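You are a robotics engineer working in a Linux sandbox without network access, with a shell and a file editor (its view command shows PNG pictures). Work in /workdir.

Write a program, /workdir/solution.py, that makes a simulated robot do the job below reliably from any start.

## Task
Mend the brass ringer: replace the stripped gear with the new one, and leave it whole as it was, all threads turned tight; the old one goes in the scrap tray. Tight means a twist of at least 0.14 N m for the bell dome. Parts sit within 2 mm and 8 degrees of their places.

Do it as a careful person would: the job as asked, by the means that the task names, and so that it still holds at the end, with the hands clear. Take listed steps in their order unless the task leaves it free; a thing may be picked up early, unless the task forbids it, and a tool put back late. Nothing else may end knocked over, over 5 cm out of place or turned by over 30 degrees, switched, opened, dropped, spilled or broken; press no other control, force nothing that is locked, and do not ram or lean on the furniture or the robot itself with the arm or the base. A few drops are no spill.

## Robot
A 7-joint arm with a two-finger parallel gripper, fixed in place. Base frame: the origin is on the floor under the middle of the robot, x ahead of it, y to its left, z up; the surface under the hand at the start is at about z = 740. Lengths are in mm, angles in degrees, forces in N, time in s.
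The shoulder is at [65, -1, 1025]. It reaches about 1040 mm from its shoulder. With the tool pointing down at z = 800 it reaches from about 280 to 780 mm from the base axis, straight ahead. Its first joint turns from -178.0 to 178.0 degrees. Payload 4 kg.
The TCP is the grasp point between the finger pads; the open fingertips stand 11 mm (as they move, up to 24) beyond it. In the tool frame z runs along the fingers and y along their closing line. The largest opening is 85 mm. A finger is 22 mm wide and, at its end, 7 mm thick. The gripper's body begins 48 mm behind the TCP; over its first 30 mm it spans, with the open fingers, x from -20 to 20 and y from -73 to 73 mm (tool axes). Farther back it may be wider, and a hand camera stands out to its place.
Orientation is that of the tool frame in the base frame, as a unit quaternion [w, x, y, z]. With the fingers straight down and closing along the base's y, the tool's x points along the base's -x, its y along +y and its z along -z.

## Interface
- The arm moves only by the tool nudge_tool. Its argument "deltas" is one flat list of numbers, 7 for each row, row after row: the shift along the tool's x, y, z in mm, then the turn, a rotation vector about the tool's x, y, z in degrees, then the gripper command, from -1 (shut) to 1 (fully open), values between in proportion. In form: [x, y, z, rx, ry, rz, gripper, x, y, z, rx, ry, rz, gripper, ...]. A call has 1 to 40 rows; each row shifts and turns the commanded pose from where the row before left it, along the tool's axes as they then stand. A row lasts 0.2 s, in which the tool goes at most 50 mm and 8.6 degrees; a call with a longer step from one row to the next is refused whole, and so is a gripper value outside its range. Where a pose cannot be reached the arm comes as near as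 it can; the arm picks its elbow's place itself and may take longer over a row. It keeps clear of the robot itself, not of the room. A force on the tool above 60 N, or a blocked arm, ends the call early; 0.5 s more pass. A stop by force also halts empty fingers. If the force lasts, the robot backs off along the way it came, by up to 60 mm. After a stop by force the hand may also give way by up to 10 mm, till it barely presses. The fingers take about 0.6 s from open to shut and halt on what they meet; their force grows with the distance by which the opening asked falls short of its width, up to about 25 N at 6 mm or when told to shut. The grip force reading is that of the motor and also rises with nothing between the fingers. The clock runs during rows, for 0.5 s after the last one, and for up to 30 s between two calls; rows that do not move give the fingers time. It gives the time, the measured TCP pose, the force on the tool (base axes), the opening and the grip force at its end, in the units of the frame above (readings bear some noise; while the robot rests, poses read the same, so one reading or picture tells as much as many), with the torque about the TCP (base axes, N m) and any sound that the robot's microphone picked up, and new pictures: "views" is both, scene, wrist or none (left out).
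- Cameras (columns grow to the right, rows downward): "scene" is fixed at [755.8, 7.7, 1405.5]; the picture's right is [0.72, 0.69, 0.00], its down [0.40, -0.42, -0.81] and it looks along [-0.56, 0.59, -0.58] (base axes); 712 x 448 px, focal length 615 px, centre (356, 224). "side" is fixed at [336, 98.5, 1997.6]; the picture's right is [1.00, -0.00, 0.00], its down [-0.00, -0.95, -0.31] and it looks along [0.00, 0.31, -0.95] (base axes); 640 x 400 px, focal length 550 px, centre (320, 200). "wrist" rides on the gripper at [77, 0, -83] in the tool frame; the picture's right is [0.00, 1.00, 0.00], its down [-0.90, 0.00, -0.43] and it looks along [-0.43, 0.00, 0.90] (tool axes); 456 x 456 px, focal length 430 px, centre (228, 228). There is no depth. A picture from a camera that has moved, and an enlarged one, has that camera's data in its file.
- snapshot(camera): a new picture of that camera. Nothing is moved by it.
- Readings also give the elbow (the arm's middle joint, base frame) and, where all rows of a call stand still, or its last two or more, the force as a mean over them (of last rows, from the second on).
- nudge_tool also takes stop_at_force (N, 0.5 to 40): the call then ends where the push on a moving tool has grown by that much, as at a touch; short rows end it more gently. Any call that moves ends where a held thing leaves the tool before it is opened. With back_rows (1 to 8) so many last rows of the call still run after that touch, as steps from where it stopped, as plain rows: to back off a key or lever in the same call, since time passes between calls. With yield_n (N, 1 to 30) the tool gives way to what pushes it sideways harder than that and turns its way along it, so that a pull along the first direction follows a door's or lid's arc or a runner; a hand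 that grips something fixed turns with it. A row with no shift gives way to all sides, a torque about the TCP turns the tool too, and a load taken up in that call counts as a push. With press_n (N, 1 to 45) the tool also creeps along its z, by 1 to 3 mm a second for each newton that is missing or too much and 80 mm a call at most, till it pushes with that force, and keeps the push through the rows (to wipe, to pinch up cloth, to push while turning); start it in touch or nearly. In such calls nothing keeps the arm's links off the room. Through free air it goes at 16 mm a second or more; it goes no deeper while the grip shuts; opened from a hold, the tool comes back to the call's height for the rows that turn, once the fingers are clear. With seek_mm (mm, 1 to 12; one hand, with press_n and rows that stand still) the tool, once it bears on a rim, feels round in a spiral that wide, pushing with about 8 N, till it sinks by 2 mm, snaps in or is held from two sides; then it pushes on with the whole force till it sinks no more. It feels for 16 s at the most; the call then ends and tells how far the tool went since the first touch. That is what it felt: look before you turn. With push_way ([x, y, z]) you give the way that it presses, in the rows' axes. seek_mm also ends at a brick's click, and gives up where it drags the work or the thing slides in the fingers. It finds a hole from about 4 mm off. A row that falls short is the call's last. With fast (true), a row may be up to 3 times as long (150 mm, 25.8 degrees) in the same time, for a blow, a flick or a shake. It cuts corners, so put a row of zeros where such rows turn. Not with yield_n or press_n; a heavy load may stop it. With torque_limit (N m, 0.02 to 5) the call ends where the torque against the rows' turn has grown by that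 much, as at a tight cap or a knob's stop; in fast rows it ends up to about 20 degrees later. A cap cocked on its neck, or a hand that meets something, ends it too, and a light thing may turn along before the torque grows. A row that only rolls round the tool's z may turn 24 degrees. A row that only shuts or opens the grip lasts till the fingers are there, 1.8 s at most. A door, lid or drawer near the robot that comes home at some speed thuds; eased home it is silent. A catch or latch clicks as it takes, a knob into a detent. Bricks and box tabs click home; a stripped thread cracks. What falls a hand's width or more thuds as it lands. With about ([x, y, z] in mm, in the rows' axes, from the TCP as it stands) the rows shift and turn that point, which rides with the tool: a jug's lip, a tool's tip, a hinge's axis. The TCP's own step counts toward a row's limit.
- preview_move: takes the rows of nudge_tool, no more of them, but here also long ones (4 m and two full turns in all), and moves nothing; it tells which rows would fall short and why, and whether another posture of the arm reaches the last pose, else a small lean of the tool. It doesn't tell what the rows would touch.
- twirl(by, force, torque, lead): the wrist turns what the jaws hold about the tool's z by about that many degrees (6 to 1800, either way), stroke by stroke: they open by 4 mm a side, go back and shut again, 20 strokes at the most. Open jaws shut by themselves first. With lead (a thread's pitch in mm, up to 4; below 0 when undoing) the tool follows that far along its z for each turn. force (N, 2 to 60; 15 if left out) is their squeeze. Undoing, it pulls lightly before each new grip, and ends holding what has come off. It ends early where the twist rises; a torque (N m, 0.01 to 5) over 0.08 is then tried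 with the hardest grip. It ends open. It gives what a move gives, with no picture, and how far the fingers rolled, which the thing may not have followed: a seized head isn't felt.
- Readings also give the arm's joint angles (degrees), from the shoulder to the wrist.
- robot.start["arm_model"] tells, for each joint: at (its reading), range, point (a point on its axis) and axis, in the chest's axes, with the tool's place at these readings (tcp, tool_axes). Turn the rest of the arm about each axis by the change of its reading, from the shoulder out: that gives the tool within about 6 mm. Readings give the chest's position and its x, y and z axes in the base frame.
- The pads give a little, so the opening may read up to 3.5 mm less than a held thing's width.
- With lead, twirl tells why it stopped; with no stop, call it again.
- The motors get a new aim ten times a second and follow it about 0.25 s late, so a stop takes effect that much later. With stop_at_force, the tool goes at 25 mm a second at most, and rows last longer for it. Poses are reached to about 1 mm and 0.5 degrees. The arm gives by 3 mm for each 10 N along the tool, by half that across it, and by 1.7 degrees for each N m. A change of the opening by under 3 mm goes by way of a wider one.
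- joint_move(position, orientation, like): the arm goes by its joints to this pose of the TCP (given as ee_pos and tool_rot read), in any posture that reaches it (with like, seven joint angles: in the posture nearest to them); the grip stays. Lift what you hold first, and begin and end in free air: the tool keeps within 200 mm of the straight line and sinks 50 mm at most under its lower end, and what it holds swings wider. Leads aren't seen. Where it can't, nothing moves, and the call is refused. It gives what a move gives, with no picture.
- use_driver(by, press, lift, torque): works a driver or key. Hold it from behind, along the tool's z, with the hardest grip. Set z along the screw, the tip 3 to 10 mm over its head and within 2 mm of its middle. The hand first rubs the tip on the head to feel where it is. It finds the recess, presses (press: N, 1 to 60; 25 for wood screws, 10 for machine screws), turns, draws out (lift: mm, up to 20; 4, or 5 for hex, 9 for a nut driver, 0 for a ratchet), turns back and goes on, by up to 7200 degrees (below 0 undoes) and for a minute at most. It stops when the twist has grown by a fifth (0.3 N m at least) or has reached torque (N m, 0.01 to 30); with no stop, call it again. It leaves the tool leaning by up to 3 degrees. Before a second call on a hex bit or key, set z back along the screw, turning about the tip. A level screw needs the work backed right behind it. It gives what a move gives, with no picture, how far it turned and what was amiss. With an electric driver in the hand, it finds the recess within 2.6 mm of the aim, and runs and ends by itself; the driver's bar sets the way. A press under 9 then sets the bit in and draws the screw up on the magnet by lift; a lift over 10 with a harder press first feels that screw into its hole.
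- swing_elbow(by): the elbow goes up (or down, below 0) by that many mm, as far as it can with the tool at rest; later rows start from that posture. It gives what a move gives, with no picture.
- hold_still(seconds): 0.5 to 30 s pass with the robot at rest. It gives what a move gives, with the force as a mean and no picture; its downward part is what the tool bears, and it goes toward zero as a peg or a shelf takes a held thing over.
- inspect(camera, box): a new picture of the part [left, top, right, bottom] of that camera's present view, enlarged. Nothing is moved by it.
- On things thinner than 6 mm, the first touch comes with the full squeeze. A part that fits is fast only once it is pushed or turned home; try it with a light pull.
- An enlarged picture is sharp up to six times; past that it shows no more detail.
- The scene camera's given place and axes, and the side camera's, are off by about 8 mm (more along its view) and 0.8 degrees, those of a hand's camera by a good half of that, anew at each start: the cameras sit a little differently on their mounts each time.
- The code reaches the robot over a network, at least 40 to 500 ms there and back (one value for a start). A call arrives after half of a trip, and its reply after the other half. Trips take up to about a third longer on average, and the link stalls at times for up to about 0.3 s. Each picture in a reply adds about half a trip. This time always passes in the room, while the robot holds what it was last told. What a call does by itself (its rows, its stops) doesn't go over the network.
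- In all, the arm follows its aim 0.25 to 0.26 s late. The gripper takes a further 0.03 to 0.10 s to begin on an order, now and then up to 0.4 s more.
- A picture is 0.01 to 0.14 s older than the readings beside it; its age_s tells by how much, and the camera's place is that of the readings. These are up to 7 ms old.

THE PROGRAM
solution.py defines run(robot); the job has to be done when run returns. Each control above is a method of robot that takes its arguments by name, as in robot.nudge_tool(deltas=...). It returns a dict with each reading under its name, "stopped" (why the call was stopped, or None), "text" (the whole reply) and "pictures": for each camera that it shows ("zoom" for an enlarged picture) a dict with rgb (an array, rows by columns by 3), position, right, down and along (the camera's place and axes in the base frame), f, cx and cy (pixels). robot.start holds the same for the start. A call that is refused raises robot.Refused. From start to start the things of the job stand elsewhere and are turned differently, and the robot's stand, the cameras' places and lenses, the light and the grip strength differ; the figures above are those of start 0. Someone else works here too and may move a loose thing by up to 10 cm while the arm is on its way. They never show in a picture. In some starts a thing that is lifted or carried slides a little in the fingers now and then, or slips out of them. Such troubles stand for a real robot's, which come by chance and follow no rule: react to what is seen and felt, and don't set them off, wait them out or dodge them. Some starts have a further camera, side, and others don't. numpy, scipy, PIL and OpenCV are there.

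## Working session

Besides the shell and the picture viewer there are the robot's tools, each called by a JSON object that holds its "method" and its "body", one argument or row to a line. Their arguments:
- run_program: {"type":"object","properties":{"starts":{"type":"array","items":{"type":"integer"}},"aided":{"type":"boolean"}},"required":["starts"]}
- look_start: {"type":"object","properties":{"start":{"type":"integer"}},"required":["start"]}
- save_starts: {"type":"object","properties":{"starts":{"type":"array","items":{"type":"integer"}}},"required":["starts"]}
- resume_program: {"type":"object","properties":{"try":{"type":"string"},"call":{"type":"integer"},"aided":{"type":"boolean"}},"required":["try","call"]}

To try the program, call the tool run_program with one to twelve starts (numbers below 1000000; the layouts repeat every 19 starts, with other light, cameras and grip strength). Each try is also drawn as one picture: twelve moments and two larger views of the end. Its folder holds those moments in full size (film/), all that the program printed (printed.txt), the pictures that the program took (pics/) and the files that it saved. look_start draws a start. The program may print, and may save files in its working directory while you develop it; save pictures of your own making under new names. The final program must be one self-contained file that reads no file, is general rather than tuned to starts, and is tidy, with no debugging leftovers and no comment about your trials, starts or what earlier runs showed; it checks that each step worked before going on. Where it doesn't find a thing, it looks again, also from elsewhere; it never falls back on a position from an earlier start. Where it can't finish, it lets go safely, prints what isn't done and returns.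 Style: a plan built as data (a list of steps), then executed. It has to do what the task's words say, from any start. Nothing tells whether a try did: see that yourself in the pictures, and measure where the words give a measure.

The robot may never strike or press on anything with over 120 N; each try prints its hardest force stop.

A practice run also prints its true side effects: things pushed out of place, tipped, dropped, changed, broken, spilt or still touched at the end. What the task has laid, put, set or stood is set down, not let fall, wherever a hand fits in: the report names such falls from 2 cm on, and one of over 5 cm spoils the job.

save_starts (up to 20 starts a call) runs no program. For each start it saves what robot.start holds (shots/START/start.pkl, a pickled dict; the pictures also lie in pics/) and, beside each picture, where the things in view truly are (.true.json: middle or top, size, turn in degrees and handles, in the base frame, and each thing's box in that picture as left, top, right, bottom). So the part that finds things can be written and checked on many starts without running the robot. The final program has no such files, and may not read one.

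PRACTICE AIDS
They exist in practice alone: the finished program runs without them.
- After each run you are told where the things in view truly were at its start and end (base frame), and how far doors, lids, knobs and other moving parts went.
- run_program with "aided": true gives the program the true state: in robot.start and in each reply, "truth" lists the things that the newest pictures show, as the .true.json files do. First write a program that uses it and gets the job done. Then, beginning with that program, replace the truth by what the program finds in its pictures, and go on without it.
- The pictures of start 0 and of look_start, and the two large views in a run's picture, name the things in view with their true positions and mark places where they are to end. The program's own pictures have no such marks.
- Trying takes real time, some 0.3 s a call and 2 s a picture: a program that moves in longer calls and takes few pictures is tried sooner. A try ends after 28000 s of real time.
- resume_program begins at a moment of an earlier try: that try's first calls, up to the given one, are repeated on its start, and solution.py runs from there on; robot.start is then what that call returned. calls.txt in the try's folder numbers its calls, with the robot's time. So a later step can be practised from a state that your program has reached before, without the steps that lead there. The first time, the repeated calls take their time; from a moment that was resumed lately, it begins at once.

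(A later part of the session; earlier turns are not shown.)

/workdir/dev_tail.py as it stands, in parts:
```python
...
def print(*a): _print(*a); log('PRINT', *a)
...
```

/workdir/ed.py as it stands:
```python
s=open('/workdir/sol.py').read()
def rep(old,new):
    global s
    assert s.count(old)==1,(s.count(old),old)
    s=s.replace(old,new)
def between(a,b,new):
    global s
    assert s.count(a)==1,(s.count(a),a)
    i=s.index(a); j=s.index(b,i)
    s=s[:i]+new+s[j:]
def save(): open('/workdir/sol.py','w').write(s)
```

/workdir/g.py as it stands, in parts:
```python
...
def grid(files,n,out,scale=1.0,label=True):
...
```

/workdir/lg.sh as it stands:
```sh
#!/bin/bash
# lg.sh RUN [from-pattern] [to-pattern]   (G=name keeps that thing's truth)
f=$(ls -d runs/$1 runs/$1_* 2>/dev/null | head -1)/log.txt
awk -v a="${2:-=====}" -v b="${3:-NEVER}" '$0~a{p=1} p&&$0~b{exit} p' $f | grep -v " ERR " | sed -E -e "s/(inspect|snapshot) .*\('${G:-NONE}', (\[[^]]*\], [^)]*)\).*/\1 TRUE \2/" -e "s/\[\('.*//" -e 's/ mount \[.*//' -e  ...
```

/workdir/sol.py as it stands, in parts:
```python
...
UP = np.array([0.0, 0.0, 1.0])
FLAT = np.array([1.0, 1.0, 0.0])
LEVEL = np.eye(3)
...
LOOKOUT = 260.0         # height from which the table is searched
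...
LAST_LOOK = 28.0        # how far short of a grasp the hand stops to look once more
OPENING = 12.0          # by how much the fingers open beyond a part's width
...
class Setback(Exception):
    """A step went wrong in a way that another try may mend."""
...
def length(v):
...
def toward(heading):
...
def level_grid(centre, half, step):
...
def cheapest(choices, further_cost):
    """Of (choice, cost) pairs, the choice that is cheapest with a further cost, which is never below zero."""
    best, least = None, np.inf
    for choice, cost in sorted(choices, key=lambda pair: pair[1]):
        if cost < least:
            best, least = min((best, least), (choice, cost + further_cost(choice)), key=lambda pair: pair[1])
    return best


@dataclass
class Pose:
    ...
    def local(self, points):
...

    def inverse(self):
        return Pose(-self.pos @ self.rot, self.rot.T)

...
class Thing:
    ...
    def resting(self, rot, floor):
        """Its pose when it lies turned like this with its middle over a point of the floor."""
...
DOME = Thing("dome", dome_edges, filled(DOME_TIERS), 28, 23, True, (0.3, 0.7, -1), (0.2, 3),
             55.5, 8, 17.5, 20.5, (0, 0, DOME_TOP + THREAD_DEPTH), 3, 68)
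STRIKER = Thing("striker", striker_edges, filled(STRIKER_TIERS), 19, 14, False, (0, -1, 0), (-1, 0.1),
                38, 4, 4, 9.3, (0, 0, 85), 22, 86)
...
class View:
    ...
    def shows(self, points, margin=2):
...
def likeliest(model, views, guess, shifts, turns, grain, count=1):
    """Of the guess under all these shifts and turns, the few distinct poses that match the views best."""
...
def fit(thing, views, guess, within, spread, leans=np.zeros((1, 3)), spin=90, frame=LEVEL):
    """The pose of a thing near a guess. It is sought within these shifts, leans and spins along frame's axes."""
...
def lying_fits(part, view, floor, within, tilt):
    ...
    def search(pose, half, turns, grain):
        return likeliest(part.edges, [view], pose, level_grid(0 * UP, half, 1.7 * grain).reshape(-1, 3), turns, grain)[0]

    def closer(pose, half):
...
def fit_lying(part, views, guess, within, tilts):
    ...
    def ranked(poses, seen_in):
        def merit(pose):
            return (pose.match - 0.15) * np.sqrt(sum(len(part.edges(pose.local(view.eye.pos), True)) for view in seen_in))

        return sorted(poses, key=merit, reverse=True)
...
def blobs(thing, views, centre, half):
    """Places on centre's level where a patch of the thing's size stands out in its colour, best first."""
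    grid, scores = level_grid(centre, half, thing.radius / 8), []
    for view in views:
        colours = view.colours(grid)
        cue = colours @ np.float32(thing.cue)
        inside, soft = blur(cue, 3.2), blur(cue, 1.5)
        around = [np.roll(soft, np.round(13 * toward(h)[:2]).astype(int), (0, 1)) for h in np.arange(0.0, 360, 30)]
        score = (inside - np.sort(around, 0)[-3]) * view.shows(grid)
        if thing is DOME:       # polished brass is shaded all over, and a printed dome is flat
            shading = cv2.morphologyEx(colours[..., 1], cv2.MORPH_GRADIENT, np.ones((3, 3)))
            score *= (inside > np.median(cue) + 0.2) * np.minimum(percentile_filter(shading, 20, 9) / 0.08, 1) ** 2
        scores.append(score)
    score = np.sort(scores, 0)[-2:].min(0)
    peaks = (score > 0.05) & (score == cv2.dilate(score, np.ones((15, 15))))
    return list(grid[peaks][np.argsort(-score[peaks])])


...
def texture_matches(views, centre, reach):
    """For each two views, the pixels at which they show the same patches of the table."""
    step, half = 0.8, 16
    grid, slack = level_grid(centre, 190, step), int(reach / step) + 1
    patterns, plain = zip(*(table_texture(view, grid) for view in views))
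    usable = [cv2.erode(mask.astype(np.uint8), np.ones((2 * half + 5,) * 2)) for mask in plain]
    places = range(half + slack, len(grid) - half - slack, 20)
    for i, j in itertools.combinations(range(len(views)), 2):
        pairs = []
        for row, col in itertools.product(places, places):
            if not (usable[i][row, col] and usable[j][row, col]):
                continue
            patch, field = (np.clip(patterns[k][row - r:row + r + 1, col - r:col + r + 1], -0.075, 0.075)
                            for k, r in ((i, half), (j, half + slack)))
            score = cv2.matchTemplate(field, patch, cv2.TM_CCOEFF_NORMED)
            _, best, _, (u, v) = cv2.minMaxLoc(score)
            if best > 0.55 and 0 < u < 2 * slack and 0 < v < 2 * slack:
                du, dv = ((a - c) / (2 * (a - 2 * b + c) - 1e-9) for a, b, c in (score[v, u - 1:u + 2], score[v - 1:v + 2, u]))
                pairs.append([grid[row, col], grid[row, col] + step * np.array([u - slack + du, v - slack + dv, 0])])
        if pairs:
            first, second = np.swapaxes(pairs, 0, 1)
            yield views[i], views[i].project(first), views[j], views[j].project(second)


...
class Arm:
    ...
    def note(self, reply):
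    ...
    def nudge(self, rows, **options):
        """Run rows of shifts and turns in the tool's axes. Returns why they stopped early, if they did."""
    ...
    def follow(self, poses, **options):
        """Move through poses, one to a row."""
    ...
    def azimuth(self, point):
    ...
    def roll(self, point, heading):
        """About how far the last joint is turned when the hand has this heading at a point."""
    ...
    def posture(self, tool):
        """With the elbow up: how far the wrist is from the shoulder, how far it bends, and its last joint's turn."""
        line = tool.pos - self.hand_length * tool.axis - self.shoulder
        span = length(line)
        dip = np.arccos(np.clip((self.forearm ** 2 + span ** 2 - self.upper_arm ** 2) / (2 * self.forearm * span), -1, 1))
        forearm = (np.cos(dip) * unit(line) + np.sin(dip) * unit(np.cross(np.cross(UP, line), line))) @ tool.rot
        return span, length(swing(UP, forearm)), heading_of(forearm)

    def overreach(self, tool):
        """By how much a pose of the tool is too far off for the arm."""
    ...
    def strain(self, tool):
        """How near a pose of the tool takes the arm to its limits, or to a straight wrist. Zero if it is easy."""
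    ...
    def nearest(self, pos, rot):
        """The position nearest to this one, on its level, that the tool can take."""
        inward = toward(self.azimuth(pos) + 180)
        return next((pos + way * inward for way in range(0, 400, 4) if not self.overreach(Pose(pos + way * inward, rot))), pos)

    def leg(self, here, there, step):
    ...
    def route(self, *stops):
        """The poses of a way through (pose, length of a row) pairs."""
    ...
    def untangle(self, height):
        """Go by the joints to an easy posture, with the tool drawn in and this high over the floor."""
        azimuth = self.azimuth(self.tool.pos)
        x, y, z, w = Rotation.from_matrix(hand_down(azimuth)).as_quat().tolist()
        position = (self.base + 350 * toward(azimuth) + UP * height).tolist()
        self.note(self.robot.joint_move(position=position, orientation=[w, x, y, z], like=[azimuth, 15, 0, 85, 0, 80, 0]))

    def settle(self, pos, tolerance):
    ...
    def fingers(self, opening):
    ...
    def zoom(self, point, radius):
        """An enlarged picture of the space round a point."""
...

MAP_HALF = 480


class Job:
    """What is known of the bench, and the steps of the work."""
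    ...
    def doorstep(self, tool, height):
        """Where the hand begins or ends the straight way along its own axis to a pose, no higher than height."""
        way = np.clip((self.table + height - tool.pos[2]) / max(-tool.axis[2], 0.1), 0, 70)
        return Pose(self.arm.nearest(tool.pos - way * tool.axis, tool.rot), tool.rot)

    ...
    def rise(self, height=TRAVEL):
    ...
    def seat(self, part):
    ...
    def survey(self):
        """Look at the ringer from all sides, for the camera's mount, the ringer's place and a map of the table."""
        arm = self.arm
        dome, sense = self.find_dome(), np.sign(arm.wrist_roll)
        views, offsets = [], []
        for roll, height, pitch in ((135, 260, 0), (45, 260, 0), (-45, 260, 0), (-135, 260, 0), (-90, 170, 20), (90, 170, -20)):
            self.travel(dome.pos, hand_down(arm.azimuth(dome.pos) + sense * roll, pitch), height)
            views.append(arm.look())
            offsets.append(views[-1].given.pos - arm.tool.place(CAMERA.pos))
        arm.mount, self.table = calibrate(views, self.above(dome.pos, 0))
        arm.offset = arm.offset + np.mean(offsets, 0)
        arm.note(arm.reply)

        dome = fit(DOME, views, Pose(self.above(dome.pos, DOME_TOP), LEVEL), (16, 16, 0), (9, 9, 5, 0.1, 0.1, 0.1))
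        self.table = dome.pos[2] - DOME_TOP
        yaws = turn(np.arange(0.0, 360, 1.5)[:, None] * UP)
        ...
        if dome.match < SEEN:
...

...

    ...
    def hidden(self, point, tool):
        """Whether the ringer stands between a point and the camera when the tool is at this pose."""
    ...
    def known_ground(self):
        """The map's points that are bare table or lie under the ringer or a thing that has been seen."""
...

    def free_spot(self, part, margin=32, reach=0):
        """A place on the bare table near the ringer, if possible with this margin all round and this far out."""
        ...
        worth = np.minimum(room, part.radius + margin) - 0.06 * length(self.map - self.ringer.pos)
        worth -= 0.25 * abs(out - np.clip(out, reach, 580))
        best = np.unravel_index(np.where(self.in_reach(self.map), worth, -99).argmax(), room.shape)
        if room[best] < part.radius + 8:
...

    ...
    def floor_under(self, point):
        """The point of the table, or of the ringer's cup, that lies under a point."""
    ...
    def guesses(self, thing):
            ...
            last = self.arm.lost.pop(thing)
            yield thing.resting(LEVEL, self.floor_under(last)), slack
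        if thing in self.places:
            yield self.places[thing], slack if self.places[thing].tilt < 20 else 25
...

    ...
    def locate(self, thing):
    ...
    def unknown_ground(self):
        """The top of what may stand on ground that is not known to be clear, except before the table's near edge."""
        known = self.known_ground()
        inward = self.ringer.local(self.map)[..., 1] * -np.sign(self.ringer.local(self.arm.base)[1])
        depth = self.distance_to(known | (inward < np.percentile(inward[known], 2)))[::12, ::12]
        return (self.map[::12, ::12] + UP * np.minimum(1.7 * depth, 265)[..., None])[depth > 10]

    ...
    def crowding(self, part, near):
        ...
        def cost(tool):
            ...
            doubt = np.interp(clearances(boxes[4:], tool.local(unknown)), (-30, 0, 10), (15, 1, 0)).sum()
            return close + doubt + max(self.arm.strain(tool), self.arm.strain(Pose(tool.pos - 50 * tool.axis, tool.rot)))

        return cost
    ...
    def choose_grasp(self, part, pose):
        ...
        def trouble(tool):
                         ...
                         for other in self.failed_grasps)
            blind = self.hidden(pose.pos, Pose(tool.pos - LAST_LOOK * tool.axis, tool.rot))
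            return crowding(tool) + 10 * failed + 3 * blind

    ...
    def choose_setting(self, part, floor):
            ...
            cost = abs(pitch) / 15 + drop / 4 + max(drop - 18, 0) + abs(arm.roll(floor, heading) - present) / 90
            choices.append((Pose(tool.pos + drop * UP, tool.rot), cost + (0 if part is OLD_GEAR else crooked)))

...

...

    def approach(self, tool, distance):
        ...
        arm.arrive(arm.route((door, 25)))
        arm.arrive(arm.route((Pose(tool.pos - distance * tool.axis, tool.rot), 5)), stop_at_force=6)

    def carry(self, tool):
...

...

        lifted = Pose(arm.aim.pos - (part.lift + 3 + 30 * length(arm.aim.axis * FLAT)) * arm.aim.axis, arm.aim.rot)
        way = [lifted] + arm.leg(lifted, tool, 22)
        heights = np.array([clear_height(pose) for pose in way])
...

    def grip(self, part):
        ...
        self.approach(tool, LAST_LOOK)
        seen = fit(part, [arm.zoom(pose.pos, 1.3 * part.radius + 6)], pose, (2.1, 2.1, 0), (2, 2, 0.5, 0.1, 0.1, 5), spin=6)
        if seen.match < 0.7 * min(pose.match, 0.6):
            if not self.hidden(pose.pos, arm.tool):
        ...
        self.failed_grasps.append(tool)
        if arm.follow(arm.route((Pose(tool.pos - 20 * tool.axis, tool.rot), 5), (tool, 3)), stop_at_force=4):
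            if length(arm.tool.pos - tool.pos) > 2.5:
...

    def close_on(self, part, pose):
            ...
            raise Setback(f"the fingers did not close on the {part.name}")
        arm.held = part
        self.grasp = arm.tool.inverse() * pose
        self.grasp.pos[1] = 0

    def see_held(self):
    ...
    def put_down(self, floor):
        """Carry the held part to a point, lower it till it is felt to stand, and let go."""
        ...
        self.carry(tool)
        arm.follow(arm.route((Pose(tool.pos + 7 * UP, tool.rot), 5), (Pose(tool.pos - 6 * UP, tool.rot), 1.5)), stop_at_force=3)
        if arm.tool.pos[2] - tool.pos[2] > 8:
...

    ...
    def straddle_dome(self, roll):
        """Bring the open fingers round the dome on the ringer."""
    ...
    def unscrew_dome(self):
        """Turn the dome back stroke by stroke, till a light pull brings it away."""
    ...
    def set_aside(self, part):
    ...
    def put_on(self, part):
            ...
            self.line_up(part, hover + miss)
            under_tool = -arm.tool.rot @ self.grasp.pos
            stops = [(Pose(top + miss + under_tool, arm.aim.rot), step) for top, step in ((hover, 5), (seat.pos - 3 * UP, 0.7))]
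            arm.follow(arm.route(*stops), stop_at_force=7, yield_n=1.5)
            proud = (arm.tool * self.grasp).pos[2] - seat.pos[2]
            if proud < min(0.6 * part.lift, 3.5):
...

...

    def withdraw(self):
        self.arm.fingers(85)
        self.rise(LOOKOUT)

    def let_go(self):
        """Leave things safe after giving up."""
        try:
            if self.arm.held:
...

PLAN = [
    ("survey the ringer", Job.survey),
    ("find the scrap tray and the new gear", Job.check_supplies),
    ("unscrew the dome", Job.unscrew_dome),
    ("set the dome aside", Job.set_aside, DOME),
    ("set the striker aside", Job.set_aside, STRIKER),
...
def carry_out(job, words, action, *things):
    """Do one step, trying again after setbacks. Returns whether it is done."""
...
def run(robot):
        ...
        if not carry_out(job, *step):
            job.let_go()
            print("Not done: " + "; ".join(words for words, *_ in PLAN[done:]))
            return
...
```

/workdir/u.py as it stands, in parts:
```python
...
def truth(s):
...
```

View /workdir/v/spots.png

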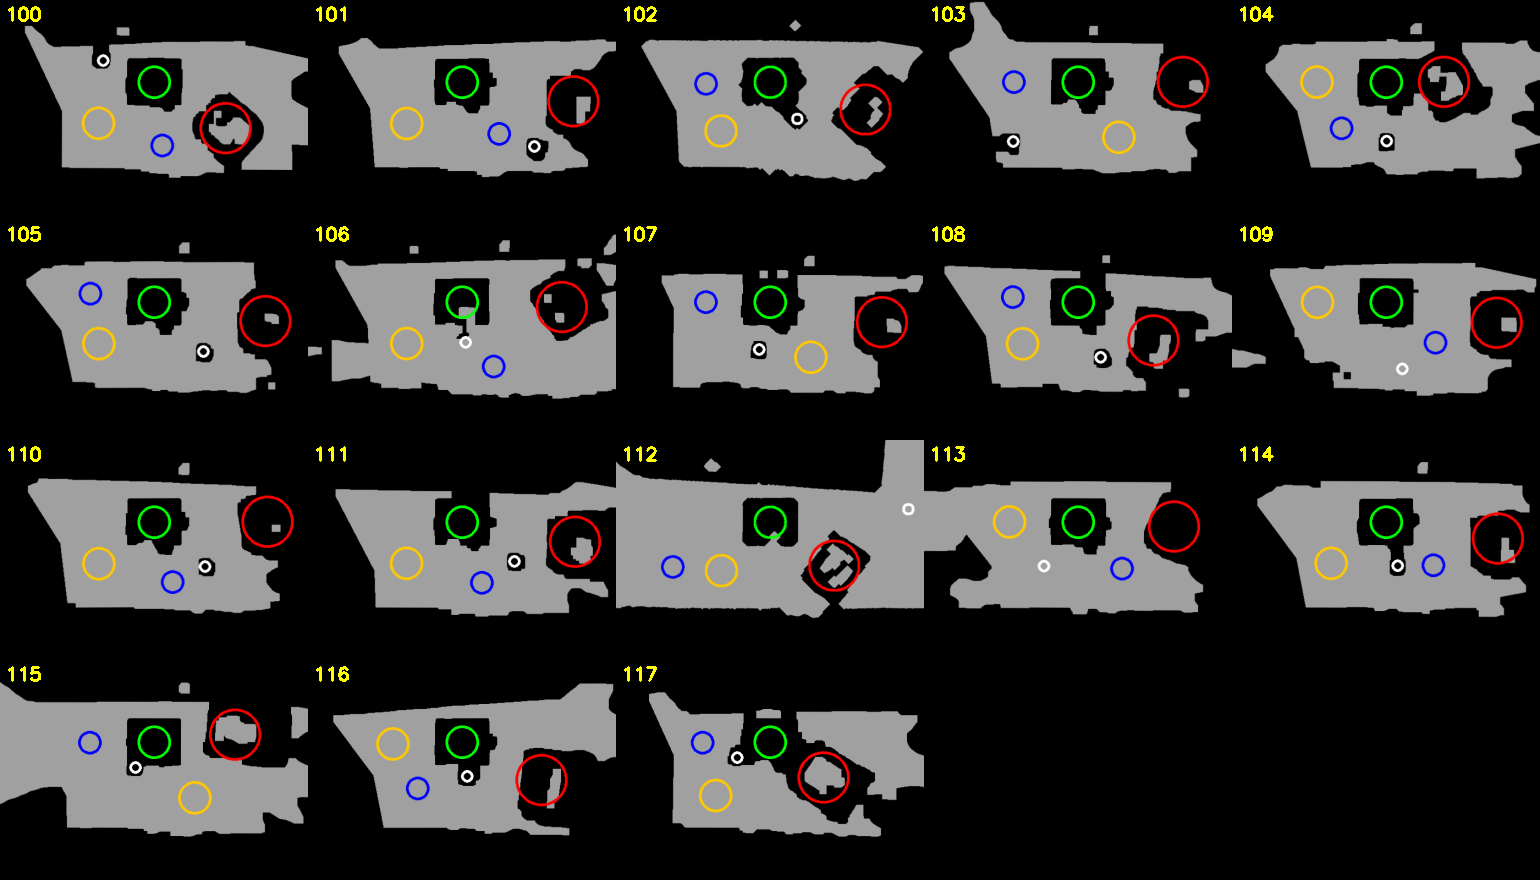

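```bash
cd /workdir && for s in 113 107; do G="bell dome" W=170 ./lg.sh 045_start$s "put the dome on" "take the hand" | grep -v -E "^fit dome .*tilt (0|180).0 to (0|-90) x 0.0> ->" | grep -B14 -A8 PRINT | head -26; echo; done; G="new gear" W=170 ./lg.sh 045_start115 "fit the new gear" "fit the striker" | grep -v -E "^fit new gear .*tilt (0|180).0 to (0|-90) x 0.0> ->" | head -50
```

```text
===== put the dome on and screw it tight 149
  #150 363.1 nudge 4  [107.0, 466.6, 886.5] F [0.1, 0.1, 0.5] gap 50.7 j7 -83.7 j3 0.4  
  #151 inspect TRUE [106.0, 468.0, 752.0], 0, 64.0
fit_lying dome -> <[105.66 469.3  761.85] tilt 1.4 to 116 x -1.4 m 0.93> 0.4s
measure  dome -> <[106.15 469.29 763.22] tilt 1.4 to 116 x -1.4 m 0.93> 
choose_grasp  dome -> <[106.34 468.89 762.55] tilt 180.0 to 0 x 30.3> 
  #152 366.4 nudge 2  [107.0, 466.7, 886.6] F [-0.1, 0.2, 0.1] gap 67.2 j7 -83.5 j3 0.3  
  #153 368.2 nudge 4  [106.5, 467.9, 882.7] F [-0.5, 0.2, -0.4] gap 67.2 j7 -58.3 j3 -7.6  
  #154 369.6 nudge 3  [105.4, 467.9, 831.1] F [-0.4, 0.2, 0.0] gap 67.2 j7 -59.2 j3 -6.9  
  #155 372.4 nudge 9 {sf: 6} [104.8, 468.6, 791.3] F [0.6, 0.0, 0.2] gap 67.2 j7 -59.9 j3 -6.2  
  #156 inspect TRUE [49.0, 406.0, 752.0], 0, 76.0
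fit dome  <[106.15 469.29 763.22] tilt 1.4 to 116 x -1.4 m 0.93> -> <[107.76 471.3  763.2 ] tilt 1.4 to 116 x -1.3 m 0.02> 0.2s
PRINT put the dome on and screw it tight: the dome is no longer where it was
  #157 376.6 nudge 13  [104.3, 467.8, 884.9] F [0.3, -0.2, 0.1] gap 67.2 j7 -84.1 j3 0.3  
  #158 inspect TRUE [49.0, 406.0, 752.0], 0, 76.0
fit_lying dome -> <[107.28 459.8  762.69] tilt 1.2 to -12 x 0.0 m 0.03> 0.5s
  #159 380.4 nudge 10  [105.7, 468.3, 884.9] F [0.0, -0.3, 0.0] gap 67.2 j7 -20.9 j3 -19.6  
  #160 inspect TRUE [49.0, 406.0, 752.0], 0, 76.0
fit_lying dome -> <[ 96.25 472.41 765.31] tilt 86.4 to 109 x 18.4 m 0.10> 8.3s
measure  dome -> None 
  #161 393.7 nudge 16  [142.3, 508.9, 998.5] F [0.3, 0.5, 0.1] gap 67.2 j7 -81.7 j3 -3.9  

  #152 317.4 nudge 3  [405.6, 317.1, 832.0] F [-0.2, -0.3, 0.9] gap 68.1 j7 -40.9 j3 1.8  
  #153 319.8 nudge 9 {sf: 6} [405.2, 316.6, 790.0] F [0.2, -0.9, 0.0] gap 68.1 j7 -40.7 j3 1.6  
  #154 inspect TRUE [405.0, 317.0, 752.0], 0, 33.0
fit dome  <[404.9  318.23 763.89] tilt 2.1 to -165 x -0.8 m 0.93> -> <[404.8  318.05 763.48] tilt 2.1 to -165 x -0.6 m 0.90> 0.2s
  #155 322.5 nudge 9 {sf: 4} [405.5, 318.0, 761.2] F [0.0, 0.1, 0.7] gap 68.1 j7 -41.0 j3 1.8  
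  #156 323.3 nudge 1  [404.9, 317.2, 762.5] F [0.9, 0.7, -0.6] gap 68.1 j7 -41.0 j3 1.8  
  #157 325.0 nudge 2  [404.9, 317.3, 762.6] F [0.7, 0.0, 0.5] gap 55.7 j7 -41.0 j3 1.8  
held_squarely  dome -> True 
  #158 329.2 nudge 13  [331.1, 418.2, 862.3] F [0.1, 1.0, -0.1] gap 55.7 j7 -55.7 j3 2.3  
  #159 inspect TRUE [330.0, 418.0, 856.0], 0, 34.0
fit dome  <[331.   418.97 863.18] tilt 2.0 to -167 x -0.6> -> <[328.84 418.29 863.3 ] tilt 2.0 to -167 x -0.6 m 0.51> 0.2s
fit dome  <[331.   418.97 863.18] tilt 2.0 to -167 x -0.6> -> <[330.82 418.34 867.84] tilt 2.0 to -168 x -0.8 m 0.69> 0.2s
see_held  -> <[330.82 418.34 867.84] tilt 2.0 to -168 x -0.8> 
held_squarely  dome -> False 
PRINT put the dome on and screw it tight: the dome has shifted in the fingers
held_squarely  dome -> False 
free_spot  dome -> [417.45 320.77 739.01] 
choose_setting  dome -> <[417.73 321.24 758.84] tilt 180.0 to -15 x -14.9> 
  #160 334.2 nudge 11  [417.0, 319.7, 794.2] F [-0.2, 0.4, -0.4] gap 55.7 j7 -51.8 j3 5.1  
  #161 337.2 nudge 15 {sf: 3} [416.9, 320.5, 760.3] F [0.3, -0.7, 0.3] gap 55.7 j7 -51.5 j3 4.8  STOP 12
  #162 338.3 hold_ 0 {'seconds': 0.5} [417.1, 320.6, 760.3] F [-0.3, -0.6, 0.1] gap 55.7 j7 -51.5 j3 4.8  
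  #163 339.5 nudge 2  [417.1, 320.6, 760.3] F [-0.4, 0.3, 0.1] gap 67.3 j7 -51.5 j3 4.8  
  #164 342.1 nudge 10  [417.7, 321.3, 884.7] F [-0.1, -0.3, -0.1] gap 67.3 j7 -52.9 j3 6.2  

===== fit the new gear 116
  #117 338.8 nudge 8  [296.7, 423.1, 885.1] F [0.4, -0.9, 0.4] gap 85.3 j7 -58.1 j3 4.3  
  #118 inspect TRUE [297.0, 423.0, 747.0], 11, 2.0
fit_lying new gear -> <[296.81 421.26 753.45] tilt 10.7 to -88 x 9.5 m 0.99> 0.6s
measure  new gear -> <[296.81 421.26 753.45] tilt 10.7 to -88 x 9.5 m 0.99> 
choose_grasp  new gear -> <[296.94 410.8  768.73] tilt 149.3 to 91 x 89.9> 
  #119 348.6 nudge 2  [297.0, 423.0, 885.4] F [-0.4, 0.2, 0.9] gap 28.3 j7 -58.0 j3 4.3  
  #120 352.7 nudge 16  [297.0, 376.0, 884.9] F [1.0, 0.2, 0.1] gap 28.3 j7 42.0 j3 -46.8  
  #121 354.3 nudge 3  [297.8, 375.8, 827.0] F [0.6, -0.2, 0.3] gap 28.3 j7 42.6 j3 -38.7  
  #122 357.1 nudge 9 {sf: 6} [298.0, 397.1, 793.0] F [0.2, -1.2, 0.2] gap 28.3 j7 42.7 j3 -33.5  
  #123 inspect TRUE [297.0, 423.0, 747.0], 11, 2.0
fit new gear  <[296.81 421.26 753.45] tilt 10.7 to -88 x 9.5 m 0.99> -> <[296.   421.72 753.36] tilt 10.7 to -88 x -5.3 m 0.98> 0.3s
  #124 360.7 nudge 9 {sf: 4} [296.4, 411.9, 768.2] F [0.5, 0.8, -0.1] gap 28.3 j7 42.7 j3 -30.5  
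  #125 362.4 nudge 2  [296.6, 411.8, 768.6] F [0.7, 0.2, 0.5] gap 17.0 j7 42.7 j3 -30.5  
held_squarely  new gear -> False 
free_spot  new gear -> [120.49 471.12 739.2 ] 
choose_setting  new gear -> <[124.33 464.5  768.28] tilt 160.0 to 120 x 120.1> 
  #126 368.1 nudge 18  [124.8, 464.9, 804.5] F [0.3, -0.3, 0.5] gap 17.0 j7 43.3 j3 -25.9  
  #127 371.5 nudge 15 {sf: 3} [124.3, 465.6, 769.2] F [0.1, -0.1, 0.5] gap 17.0 j7 43.3 j3 -23.8  STOP 12
  #128 372.9 hold_ 0 {'seconds': 0.5} [124.3, 465.7, 769.2] F [-0.4, 0.9, 0.7] gap 17.0 j7 43.3 j3 -23.8  
  #129 374.4 nudge 2  [124.3, 465.6, 769.2] F [-0.2, -0.6, 0.2] gap 28.4 j7 43.3 j3 -23.8  
  #130 377.4 nudge 10  [136.7, 444.3, 886.0] F [1.4, 0.9, 0.6] gap 28.4 j7 45.2 j3 -34.3  
  #131 382.0 nudge 18  [120.6, 471.6, 884.8] F [-0.4, -0.1, 0.0] gap 28.4 j7 -75.2 j3 13.0  
  #132 inspect TRUE [121.0, 472.0, 746.0], 0, 31.0
fit_lying new gear -> <[120.6  470.89 752.77] tilt 0.1 to 16 x -5.7 m 0.98> 0.5s
measure  new gear -> <[120.6  470.89 752.77] tilt 0.1 to 16 x -5.7 m 0.98> 
choose_grasp  new gear -> <[120.6  470.89 770.43] tilt 180.0 to 0 x 0.1> 
  #133 385.9 nudge 2  [120.7, 471.6, 885.1] F [0.8, -0.1, -0.4] gap 28.4 j7 -75.1 j3 13.0  
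  #134 387.1 nudge 1  [121.7, 471.1, 885.0] F [-0.2, -0.6, 0.3] gap 28.4 j7 -74.9 j3 13.0  
  #135 388.5 nudge 2  [120.3, 470.1, 840.8] F [0.8, -0.1, 0.6] gap 28.4 j7 -74.2 j3 12.0  
  #136 391.3 nudge 9 {sf: 6} [121.1, 470.6, 797.9] F [0.1, 0.6, -0.3] gap 28.0 j7 -73.2 j3 10.8  
  #137 inspect TRUE [121.0, 472.0, 746.0], 0, 31.0
fit new gear  <[120.6  470.89 752.77] tilt 0.1 to 16 x -5.7 m 0.98> -> <[120.63 470.89 752.55] tilt 0.1 to 18 x -20.7 m 0.97> 0.3s
  #138 395.1 nudge 9 {sf: 4} [120.4, 471.2, 769.9] F [0.2, -0.5, -0.2] gap 28.0 j7 -72.7 j3 10.0  
  #139 396.8 nudge 2  [120.4, 471.1, 769.9] F [0.2, 0.8, 0.8] gap 16.7 j7 -72.7 j3 10.0  
held_squarely  new gear -> True 
  #140 402.1 nudge 18  [346.7, 467.9, 870.0] F [0.1, -0.3, -0.3] gap 16.7 j7 -52.2 j3 10.6  
  #141 inspect TRUE [346.0, 468.0, 847.0], 0, 32.0
fit new gear  <[346.89 467.24 852.65] tilt 0.2 to 7 x -20.7> -> <[346.22 466.99 852.6 ] tilt 0.1 to 19 x -34.8 m 0.57> 0.2s
fit new gear  <[346.89 467.24 852.65] tilt 0.2 to 7 x -20.7> -> <[345.06 467.08 851.08] tilt 1.2 to 1 x -34.7 m 0.60> 0.3s
see_held  -> <[346.22 466.99 852.6 ] tilt 0.1 to 19 x -34.8> 
held_squarely  new gear -> True 
  #142 405.0 nudge 4  [346.6, 468.1, 851.8] F [0.4, 0.5, 0.4] gap 16.7 j7 -52.1 j3 10.4  
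  #143 inspect TRUE [347.0, 468.0, 829.0], 0, 33.0
fit new gear  <[346.15 467.19 834.4 ] tilt 0.1 to 163 x -34.8> -> <[346.08 467.23 834.43] tilt 0.4 to 3 x -49.8 m 0.69> 0.2s
see_held  -> <[346.08 467.23 834.43] tilt 0.4 to 3 x -49.8> 
held_squarely  new gear -> True 
  #144 412.7 nudge 29 {sf: 7, 'yield_n': 1.5} [346.4, 468.0, 835.7] F [-0.8, -1.3, 5.4] gap 16.4 j7 -51.9 j3 10.2  
  #145 414.6 nudge 2  [346.3, 467.9, 835.7] F [0.2, -0.4, 0.0] gap 28.9 j7 -51.9 j3 10.2  
  #146 417.2 nudge 8  [346.8, 469.3, 882.1] F [-0.2, 0.1, 0.3] gap 28.9 j7 -52.6 j3 10.6  
```

```bash
cd /workdir && grep -h -o "'[a-z ]*', \[" runs/045_start10[78]/log.txt | sort | uniq -c; grep -n "striker'" runs/045_start108/log.txt | sed -E "s/.*(#[0-9]+).*\('([a-z ]*striker)', ([^)]*)\).*/\1 \2 \3/" | tail -20; cat dev_resume.py
```

```text
     79 'bell dome', [
     21 'bell striker', [
     79 'new gear', [
     12 'stripped gear', [
#63 bell striker [280.0, 468.0, 818.0], 0, 0.0
#68 bell striker [280.0, 468.0, 818.0], 0, 0.0
#101 bell striker [163.0, 479.0, 747.0], 0, 15.0
#112 bell striker [163.0, 479.0, 747.0], 0, 15.0
#121 bell striker [163.0, 479.0, 747.0], 0, 15.0
#126 bell striker [163.0, 479.0, 747.0], 0, 15.0
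#131 bell striker [280.0, 469.0, 847.0], 1, 0.0
#133 bell striker [281.0, 468.0, 843.0], 1, 0.0
#139 bell striker [281.0, 468.0, 818.0], 0, 0.0


# ---- development: pick up an earlier try
def restore(robot, run_dir, layout, places=()):
    start = _pickle.load(open(f'/workdir/shots/{layout}/start.pkl', 'rb'))
    saved = _pickle.load(open(f'/workdir/runs/{run_dir}/state.pkl', 'rb'))
    now = robot.hold_still(seconds=0.5)
    robot.start = {**start, **{k: v for k, v in now.items() if k != 'pictures'}}
    job = Job(robot)
    vars(job).update(saved['state'])
    job.ringer = Pose(*saved['ringer'])
    job.map = level_grid(job.ringer.pos, MAP_HALF, 1.0)
    job.arm.mount, job.arm.offset = saved['mount'], saved['offset']
    job.arm.note(now); job.arm.opening = min(job.arm.gap, 85)
    for thing, (x, y, z, yaw) in dict(places).items():
        job.places[thing] = Pose(np.array([x, y, z], float), turn(UP * yaw))
    return job
```

```bash
cd /workdir && cat > /tmp/e.py <<'EOF'
import sys; sys.path.insert(0,'/workdir')
from ed import *
rep("""            yield thing.resting(LEVEL, self.floor_under(last)), slack
""", """            yield thing.resting(LEVEL, self.floor_under(last)), 25
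""")
rep('''    def free_spot(self, part, margin=32, reach=0):''', '''    def inward(self):
        """For each point of the map, how much farther from the table's near edge it is than the ringer."""
        return self.ringer.local(self.map)[..., 1] * -np.sign(self.ringer.local(self.arm.base)[1])

    def free_spot(self, part, margin=32, reach=0):''')
rep("""        worth -= 0.25 * abs(out - np.clip(out, reach, 580))
""", """        worth -= 0.25 * abs(out - np.clip(out, reach, 580)) + 0.08 * np.maximum(-50 - self.inward(), 0)
""")
rep("""        known = self.known_ground()
        inward = self.ringer.local(self.map)[..., 1] * -np.sign(self.ringer.local(self.arm.base)[1])
""", """        known, inward = self.known_ground(), self.inward()
""")
save()
EOF
python3 /tmp/e.py
cat > x5.py <<'EOF'

# ---- development: after the job, measure the twist that undoes the dome and look under it
def _audit(job):
    arm = job.arm
    job.straddle_dome(0); arm.fingers(DOME.width - DOME.squeeze)
    tz = []
    for _ in range(40):
        arm.nudge([[0, 0, 0, 0, 0, -0.4]] + [[0] * 6] * 2); tz.append(arm.reply['ft_torque'][2])
    print('undo twist', min(tz), tz[::3])
    arm.fingers(DOME.width + OPENING + 4)
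    job.unscrew_dome(); job.set_aside(DOME); job.locate(STRIKER)
    print({k: (v['centre'], v['yaw'], v['tilt']) for k, v in job.robot.truth.items() if 'striker' in k or 'new' in k})
PLAN.append(('audit', _audit))
EOF
cat sol.py dev_tail.py x5.py > solution.py
```

```text
(no output)
```

{"method": "run_program", "body": {
  "starts": [118,121],
  "aided": true
}}

```text
start 118: the program ran to its end; ended at 680 s after 268 calls; force stops 0; side effects: none; picture: runs/046_start118/film.png
truly, at the start (base frame, mm): new gear middle [248.0, -321.0, 746.0], turned 150.0 degrees; bell dome middle [368.0, -330.0, 826.0], turned -90.0 degrees; scrap tray top [351.0, -475.0, 744.0], turned -40.0 degrees; scrap tray middle [351.0, -475.0, 754.0], turned -40.0 degrees; leaflet middle [543.0, -338.0, 873.0], turned -90.0 degrees
truly, at the end (base frame, mm): new gear middle [368.0, -346.0, 812.0], turned 150.0 degrees; bell striker middle [368.0, -330.0, 818.0], turned -90.0 degrees; bell dome middle [331.0, -211.0, 752.0], turned 50.0 degrees; stripped gear middle [352.0, -473.0, 750.0], turned -105.0 degrees; scrap tray top [351.0, -475.0, 744.0], turned -40.0 degrees; leaflet middle [543.0, -338.0, 873.0], turned -90.0 degrees; scrap tray middle [351.0, -475.0, 754.0], turned -40.0 degrees; swarf magnet middle [303.0, -695.0, 751.0], turned -90.0 degrees; brush wheel middle [388.0, -734.0, 765.0], turned -90.0 degrees
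undo twist -0.26 [-0.03, -0.19, -0.15, -0.24, -0.26, -0.21, -0.25, -0.18, -0.19, -0.16, -0.13, -0.18, -0.15, -0.14]
{'new gear': ([368.0, -346.0, 812.0], 150.0, 0), 'bell striker': ([368.0, -330.0, 818.0], -90.0, 0)}
The ringer is mended.

start 121: the program ran to its end; ended at 766 s after 285 calls; force stops 0; side effects: none; picture: runs/046_start121/film.png
truly, at the start (base frame, mm): new gear middle [517.0, 52.0, 746.0], turned 122.0 degrees; bell dome middle [529.0, 133.0, 826.0], turned -45.0 degrees; scrap tray top [618.0, -24.0, 744.0], turned 11.0 degrees; leaflet middle [640.0, 275.0, 873.0], turned -45.0 degrees; scrap tray middle [618.0, -24.0, 754.0], turned 11.0 degrees
truly, at the end (base frame, mm): new gear middle [540.0, 122.0, 812.0], turned 168.0 degrees; bell striker middle [529.0, 133.0, 818.0], turned -45.0 degrees; bell dome middle [438.0, 216.0, 752.0], turned 121.0 degrees; stripped gear middle [617.0, -23.0, 750.0], turned -60.0 degrees; scrap tray top [618.0, -24.0, 744.0], turned 11.0 degrees; leaflet middle [640.0, 275.0, 873.0], turned -45.0 degrees; scrap tray middle [618.0, -24.0, 754.0], turned 11.0 degrees; swarf magnet middle [741.0, -171.0, 751.0], turned -45.0 degrees; brush wheel middle [828.0, -138.0, 765.0], turned -45.0 degrees
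undo twist -0.28 [-0.19, -0.23, -0.21, -0.25, -0.24, -0.23, -0.17, -0.12, -0.18, -0.14, -0.14, -0.16, -0.15, -0.12]
{'new gear': ([540.0, 122.0, 812.0], 168.0, 0), 'bell striker': ([529.0, 133.0, 818.0], -45.0, 0)}
The ringer is mended.
```

```bash
cd /workdir && cat > /tmp/e.py <<'EOF'
import sys; sys.path.insert(0,'/workdir')
from ed import *
rep("""        return likeliest(part.edges, [view], pose, level_grid(0 * UP, half, 1.7 * grain).reshape(-1, 3), turns, grain)[0]
""", """        shifts = level_grid(0 * UP, half, 1.7 * grain).reshape(-1, 3)
        return likeliest(part.edges, [view], pose, shifts, turns, grain)[0]
""")
rep("""            return (pose.match - 0.15) * np.sqrt(sum(len(part.edges(pose.local(view.eye.pos), True)) for view in seen_in))
""", """            edge_count = sum(len(part.edges(pose.local(view.eye.pos), True)) for view in seen_in)
            return (pose.match - 0.15) * np.sqrt(edge_count)
""")
rep("""                du, dv = ((a - c) / (2 * (a - 2 * b + c) - 1e-9) for a, b, c in (score[v, u - 1:u + 2], score[v - 1:v + 2, u]))
                pairs.append([grid[row, col], grid[row, col] + step * np.array([u - slack + du, v - slack + dv, 0])])
""", """                du, dv = ((a - c) / (2 * (a - 2 * b + c) - 1e-9)
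                          for a, b, c in (score[v, u - 1:u + 2], score[v - 1:v + 2, u]))
                pairs.append([grid[row, col], grid[row, col] + step * np.array([u - slack + du, v - slack + dv, 0])])
""")
rep("""        dip = np.arccos(np.clip((self.forearm ** 2 + span ** 2 - self.upper_arm ** 2) / (2 * self.forearm * span), -1, 1))
""", """        cosine = (self.forearm ** 2 + span ** 2 - self.upper_arm ** 2) / (2 * self.forearm * span)
        dip = np.arccos(np.clip(cosine, -1, 1))
""")
rep("""        inward = toward(self.azimuth(pos) + 180)
        return next((pos + way * inward for way in range(0, 400, 4) if not self.overreach(Pose(pos + way * inward, rot))), pos)
""", """        drawn_in = pos - np.arange(0, 400, 4)[:, None] * toward(self.azimuth(pos))
        return next((point for point in drawn_in if not self.overreach(Pose(point, rot))), pos)
""")
rep("""        self.note(self.robot.joint_move(position=position, orientation=[w, x, y, z], like=[azimuth, 15, 0, 85, 0, 80, 0]))
""", """        joints = [azimuth, 15, 0, 85, 0, 80, 0]
        self.note(self.robot.joint_move(position=position, orientation=[w, x, y, z], like=joints))
""")
rep("""        for roll, height, pitch in ((135, 260, 0), (45, 260, 0), (-45, 260, 0), (-135, 260, 0), (-90, 170, 20), (90, 170, -20)):
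""", """        for roll, height, pitch in SURVEY_POSES:
""")
rep("""MAP_HALF = 480
""", """MAP_HALF = 480
SURVEY_POSES = [(roll, LOOKOUT, 0) for roll in (135, 45, -45, -135)] + [(-90, 170, 20), (90, 170, -20)]
""")
rep("""            return close + doubt + max(self.arm.strain(tool), self.arm.strain(Pose(tool.pos - 50 * tool.axis, tool.rot)))
""", """            return close + doubt + max(self.arm.strain(tool), self.arm.strain(tool.back(50)))
""")
rep('''    def inverse(self):
''', '''    def back(self, distance):
        """The same pose, drawn back along its own z."""
        return Pose(self.pos - distance * self.axis, self.rot)

    def raised(self, distance):
        return Pose(self.pos + distance * UP, self.rot)

    def inverse(self):
''')
rep("""self.hidden(pose.pos, Pose(tool.pos - LAST_LOOK * tool.axis, tool.rot))""", """self.hidden(pose.pos, tool.back(LAST_LOOK))""")
rep("""        return Pose(self.arm.nearest(tool.pos - way * tool.axis, tool.rot), tool.rot)""", """        return Pose(self.arm.nearest(tool.back(way).pos, tool.rot), tool.rot)""")
rep("""arm.route((Pose(tool.pos - distance * tool.axis, tool.rot), 5))""", """arm.route((tool.back(distance), 5))""")
rep("""        lifted = Pose(arm.aim.pos - (part.lift + 3 + 30 * length(arm.aim.axis * FLAT)) * arm.aim.axis, arm.aim.rot)
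""", """        lifted = arm.aim.back(part.lift + 3 + 30 * length(arm.aim.axis * FLAT))
""")
rep("""arm.route((Pose(tool.pos - 20 * tool.axis, tool.rot), 5), (tool, 3))""", """arm.route((tool.back(20), 5), (tool, 3))""")
rep("""            choices.append((Pose(tool.pos + drop * UP, tool.rot), cost""", """            choices.append((tool.raised(drop), cost""")
rep("""        seen = fit(part, [arm.zoom(pose.pos, 1.3 * part.radius + 6)], pose, (2.1, 2.1, 0), (2, 2, 0.5, 0.1, 0.1, 5), spin=6)
""", """        views = [arm.zoom(pose.pos, 1.3 * part.radius + 6)]
        seen = fit(part, views, pose, (2.1, 2.1, 0), (2, 2, 0.5, 0.1, 0.1, 5), spin=6)
""")
rep("""arm.route((Pose(tool.pos + 7 * UP, tool.rot), 5), (Pose(tool.pos - 6 * UP, tool.rot), 1.5))""", """arm.route((tool.raised(7), 5), (tool.raised(-6), 1.5))""")
rep("""            under_tool = -arm.tool.rot @ self.grasp.pos
            stops = [(Pose(top + miss + under_tool, arm.aim.rot), step) for top, step in ((hover, 5), (seat.pos - 3 * UP, 0.7))]
            arm.follow(arm.route(*stops), stop_at_force=7, yield_n=1.5)
""", """            seated = Pose(seat.pos + miss - arm.tool.rot @ self.grasp.pos, arm.aim.rot)
            way = arm.route((seated.raised(part.lift + 4), 5), (seated.raised(-3), 0.7))
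            arm.follow(way, stop_at_force=7, yield_n=1.5)
""")
rep("""        around = [np.roll(soft, np.round(13 * toward(h)[:2]).astype(int), (0, 1)) for h in np.arange(0.0, 360, 30)]
        score = (inside - np.sort(around, 0)[-3]) * view.shows(grid)
""", """        outside = [np.roll(soft, np.round(13 * toward(h)[:2]).astype(int), (0, 1)) for h in np.arange(0.0, 360, 30)]
        score = (inside - np.sort(outside, 0)[-3]) * view.shows(grid)
""")
save()
EOF
python3 /tmp/e.py; awk 'length>120 {print FILENAME": "FNR": "length}' sol.py
python3 - <<'EOF'
import ast,re
src=open('/workdir/sol.py').read(); t=ast.parse(src)
names=[]
for n in ast.walk(t):
    if isinstance(n,(ast.FunctionDef,ast.ClassDef)): names.append(n.name)
    elif isinstance(n,ast.Name) and isinstance(n.ctx,ast.Store): names.append(n.id)
    elif isinstance(n,ast.Attribute) and isinstance(n.ctx,ast.Store): names.append(n.attr)
    elif isinstance(n,ast.alias): names.append(n.asname or n.name)
print([n for n in set(names) if len(re.findall(r'\b'+n+r'\b',src))<2])
# unused locals
for f in ast.walk(t):
    if isinstance(f,ast.FunctionDef):
        st={n.id for n in ast.walk(f) if isinstance(n,ast.Name) and isinstance(n.ctx,ast.Store)}|{a.arg for a in f.args.args}
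        ld={n.id for n in ast.walk(f) if isinstance(n,ast.Name) and isinstance(n.ctx,ast.Load)}
        u=st-ld-{'_','self'}
        if u: print(f.name,u)
EOF
grep -n -i -E "start|trial|earlier|run " sol.py
```

```text
['__mul__']
dome_edges {'fine'}
striker_edges {'fine'}
tray_edges {'fine', 'eye'}
stand_edges {'fine', 'eye'}
cup_edges {'fine'}
pad_edges {'fine', 'eye'}
431:    """For a stack of poses: how well the picture's edges run along the model's, from 0 (by chance) to 1."""
667:        self.note(robot.start)
668:        model = robot.start["arm_model"]
669:        base, shoulder, _, elbow, _, wrist, _ = np.add(robot.start["chest position"], model["point"])
675:        self.lens = View(robot.start["pictures"]["wrist"])
691:        """Run rows of shifts and turns in the tool's axes. Returns why they stopped early, if they did."""
752:        start = polar(here, self.wrist_roll if here is self.aim else self.posture(here)[2])
753:        change = polar(there, self.posture(there)[2]) - start
756:        distance = length([np.radians(change[0]) * (start[1] + max(change[1], 0)), *change[1:3]])
759:                for azimuth, radius, z, roll, *lean in np.linspace(start, start + change, count + 1)[1:]]
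907:        cameras = [name for name in ("scene", "side") if name in self.robot.start["pictures"]]
```

```bash
cd /workdir && cat > /tmp/e.py <<'EOF'
import sys; sys.path.insert(0,'/workdir')
from ed import *
rep("""            best, least = min((best, least), (choice, cost + further_cost(choice)), key=lambda pair: pair[1])
    return best
""", """            best, least = min((best, least), (choice, cost + further_cost(choice)), key=lambda pair: pair[1])
    if best is None:
        raise Setback("there is no way for the hand to get there")
    return best
""")
rep("""        arm.held = part
        self.grasp = arm.tool.inverse() * pose
""", """        arm.held = part
        arm.lost.pop(part, None)
        self.grasp = arm.tool.inverse() * pose
""")
between("""    def withdraw(self):""", """

PLAN = [""", '''    def withdraw(self):
        """Set down what may still be in the fingers, and take the open hand out of the way."""
        if self.arm.held:
            self.put_down(self.free_spot(self.arm.held))
        self.rise(LOOKOUT)
        self.arm.fingers(85)
''')
rep("""            job.let_go()
""", """            carry_out(job, "let go", Job.withdraw)
""")
save()
EOF
python3 /tmp/e.py; tail -62 sol.py; cp sol.py solution.py; cp sol.py sol_v5.py; python3 -c "import solution"
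```

```text
            self.fit_part(DOME)
            self.dome_is_off, self.undone = False, THREAD_DEPTH
        for _ in range(8):
            self.straddle_dome(60)
            stopped = arm.note(self.robot.twirl(by=560, force=15, lead=THREAD_PITCH, torque=TIGHT + 0.02))
            self.undone = max(self.undone - abs(arm.reply["fingers rolled"]) / 360 * THREAD_PITCH, 0)
            if stopped:
                self.straddle_dome(0)
                if self.holds_twist():
                    break
        else:
            raise Stuck("the dome does not come tight")
        self.places[DOME] = self.dome_on_thread()
        if self.undone > THREAD_DEPTH / 2 or self.locate(DOME).pos[2] > self.ringer.pos[2] + DOME_TOP + 2:
            self.unscrew_dome()
            raise Setback("the dome has bound before it was down")

    def withdraw(self):
        """Set down what may still be in the fingers, and take the open hand out of the way."""
        if self.arm.held:
            self.put_down(self.free_spot(self.arm.held))
        self.rise(LOOKOUT)
        self.arm.fingers(85)


PLAN = [
    ("survey the ringer", Job.survey),
    ("find the scrap tray and the new gear", Job.check_supplies),
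    ("unscrew the dome", Job.unscrew_dome),
    ("set the dome aside", Job.set_aside, DOME),
    ("set the striker aside", Job.set_aside, STRIKER),
    ("put the stripped gear in the scrap tray", Job.scrap, OLD_GEAR),
    ("inspect the bare pin", Job.inspect_pin),
    ("fit the new gear", Job.fit_part, NEW_GEAR),
    ("fit the striker", Job.fit_part, STRIKER),
    ("put the dome on and screw it tight", Job.tighten_dome),
    ("take the hand away", Job.withdraw),
]


def carry_out(job, words, action, *things):
    """Do one step, trying again after setbacks. Returns whether it is done."""
    for _ in range(TRIES):
        try:
            action(job, *things)
            return True
        except (Setback, job.robot.Refused) as trouble:
            print(f"{words}: {trouble}")
        except Stuck as trouble:
            print(f"{words}: {trouble}")
            break
    return False


def run(robot):
    job = Job(robot)
    for done, step in enumerate(PLAN):
        if not carry_out(job, *step):
            carry_out(job, "let go", Job.withdraw)
            print("Not done: " + "; ".join(words for words, *_ in PLAN[done:]))
            return
    print("The ringer is mended.")
```

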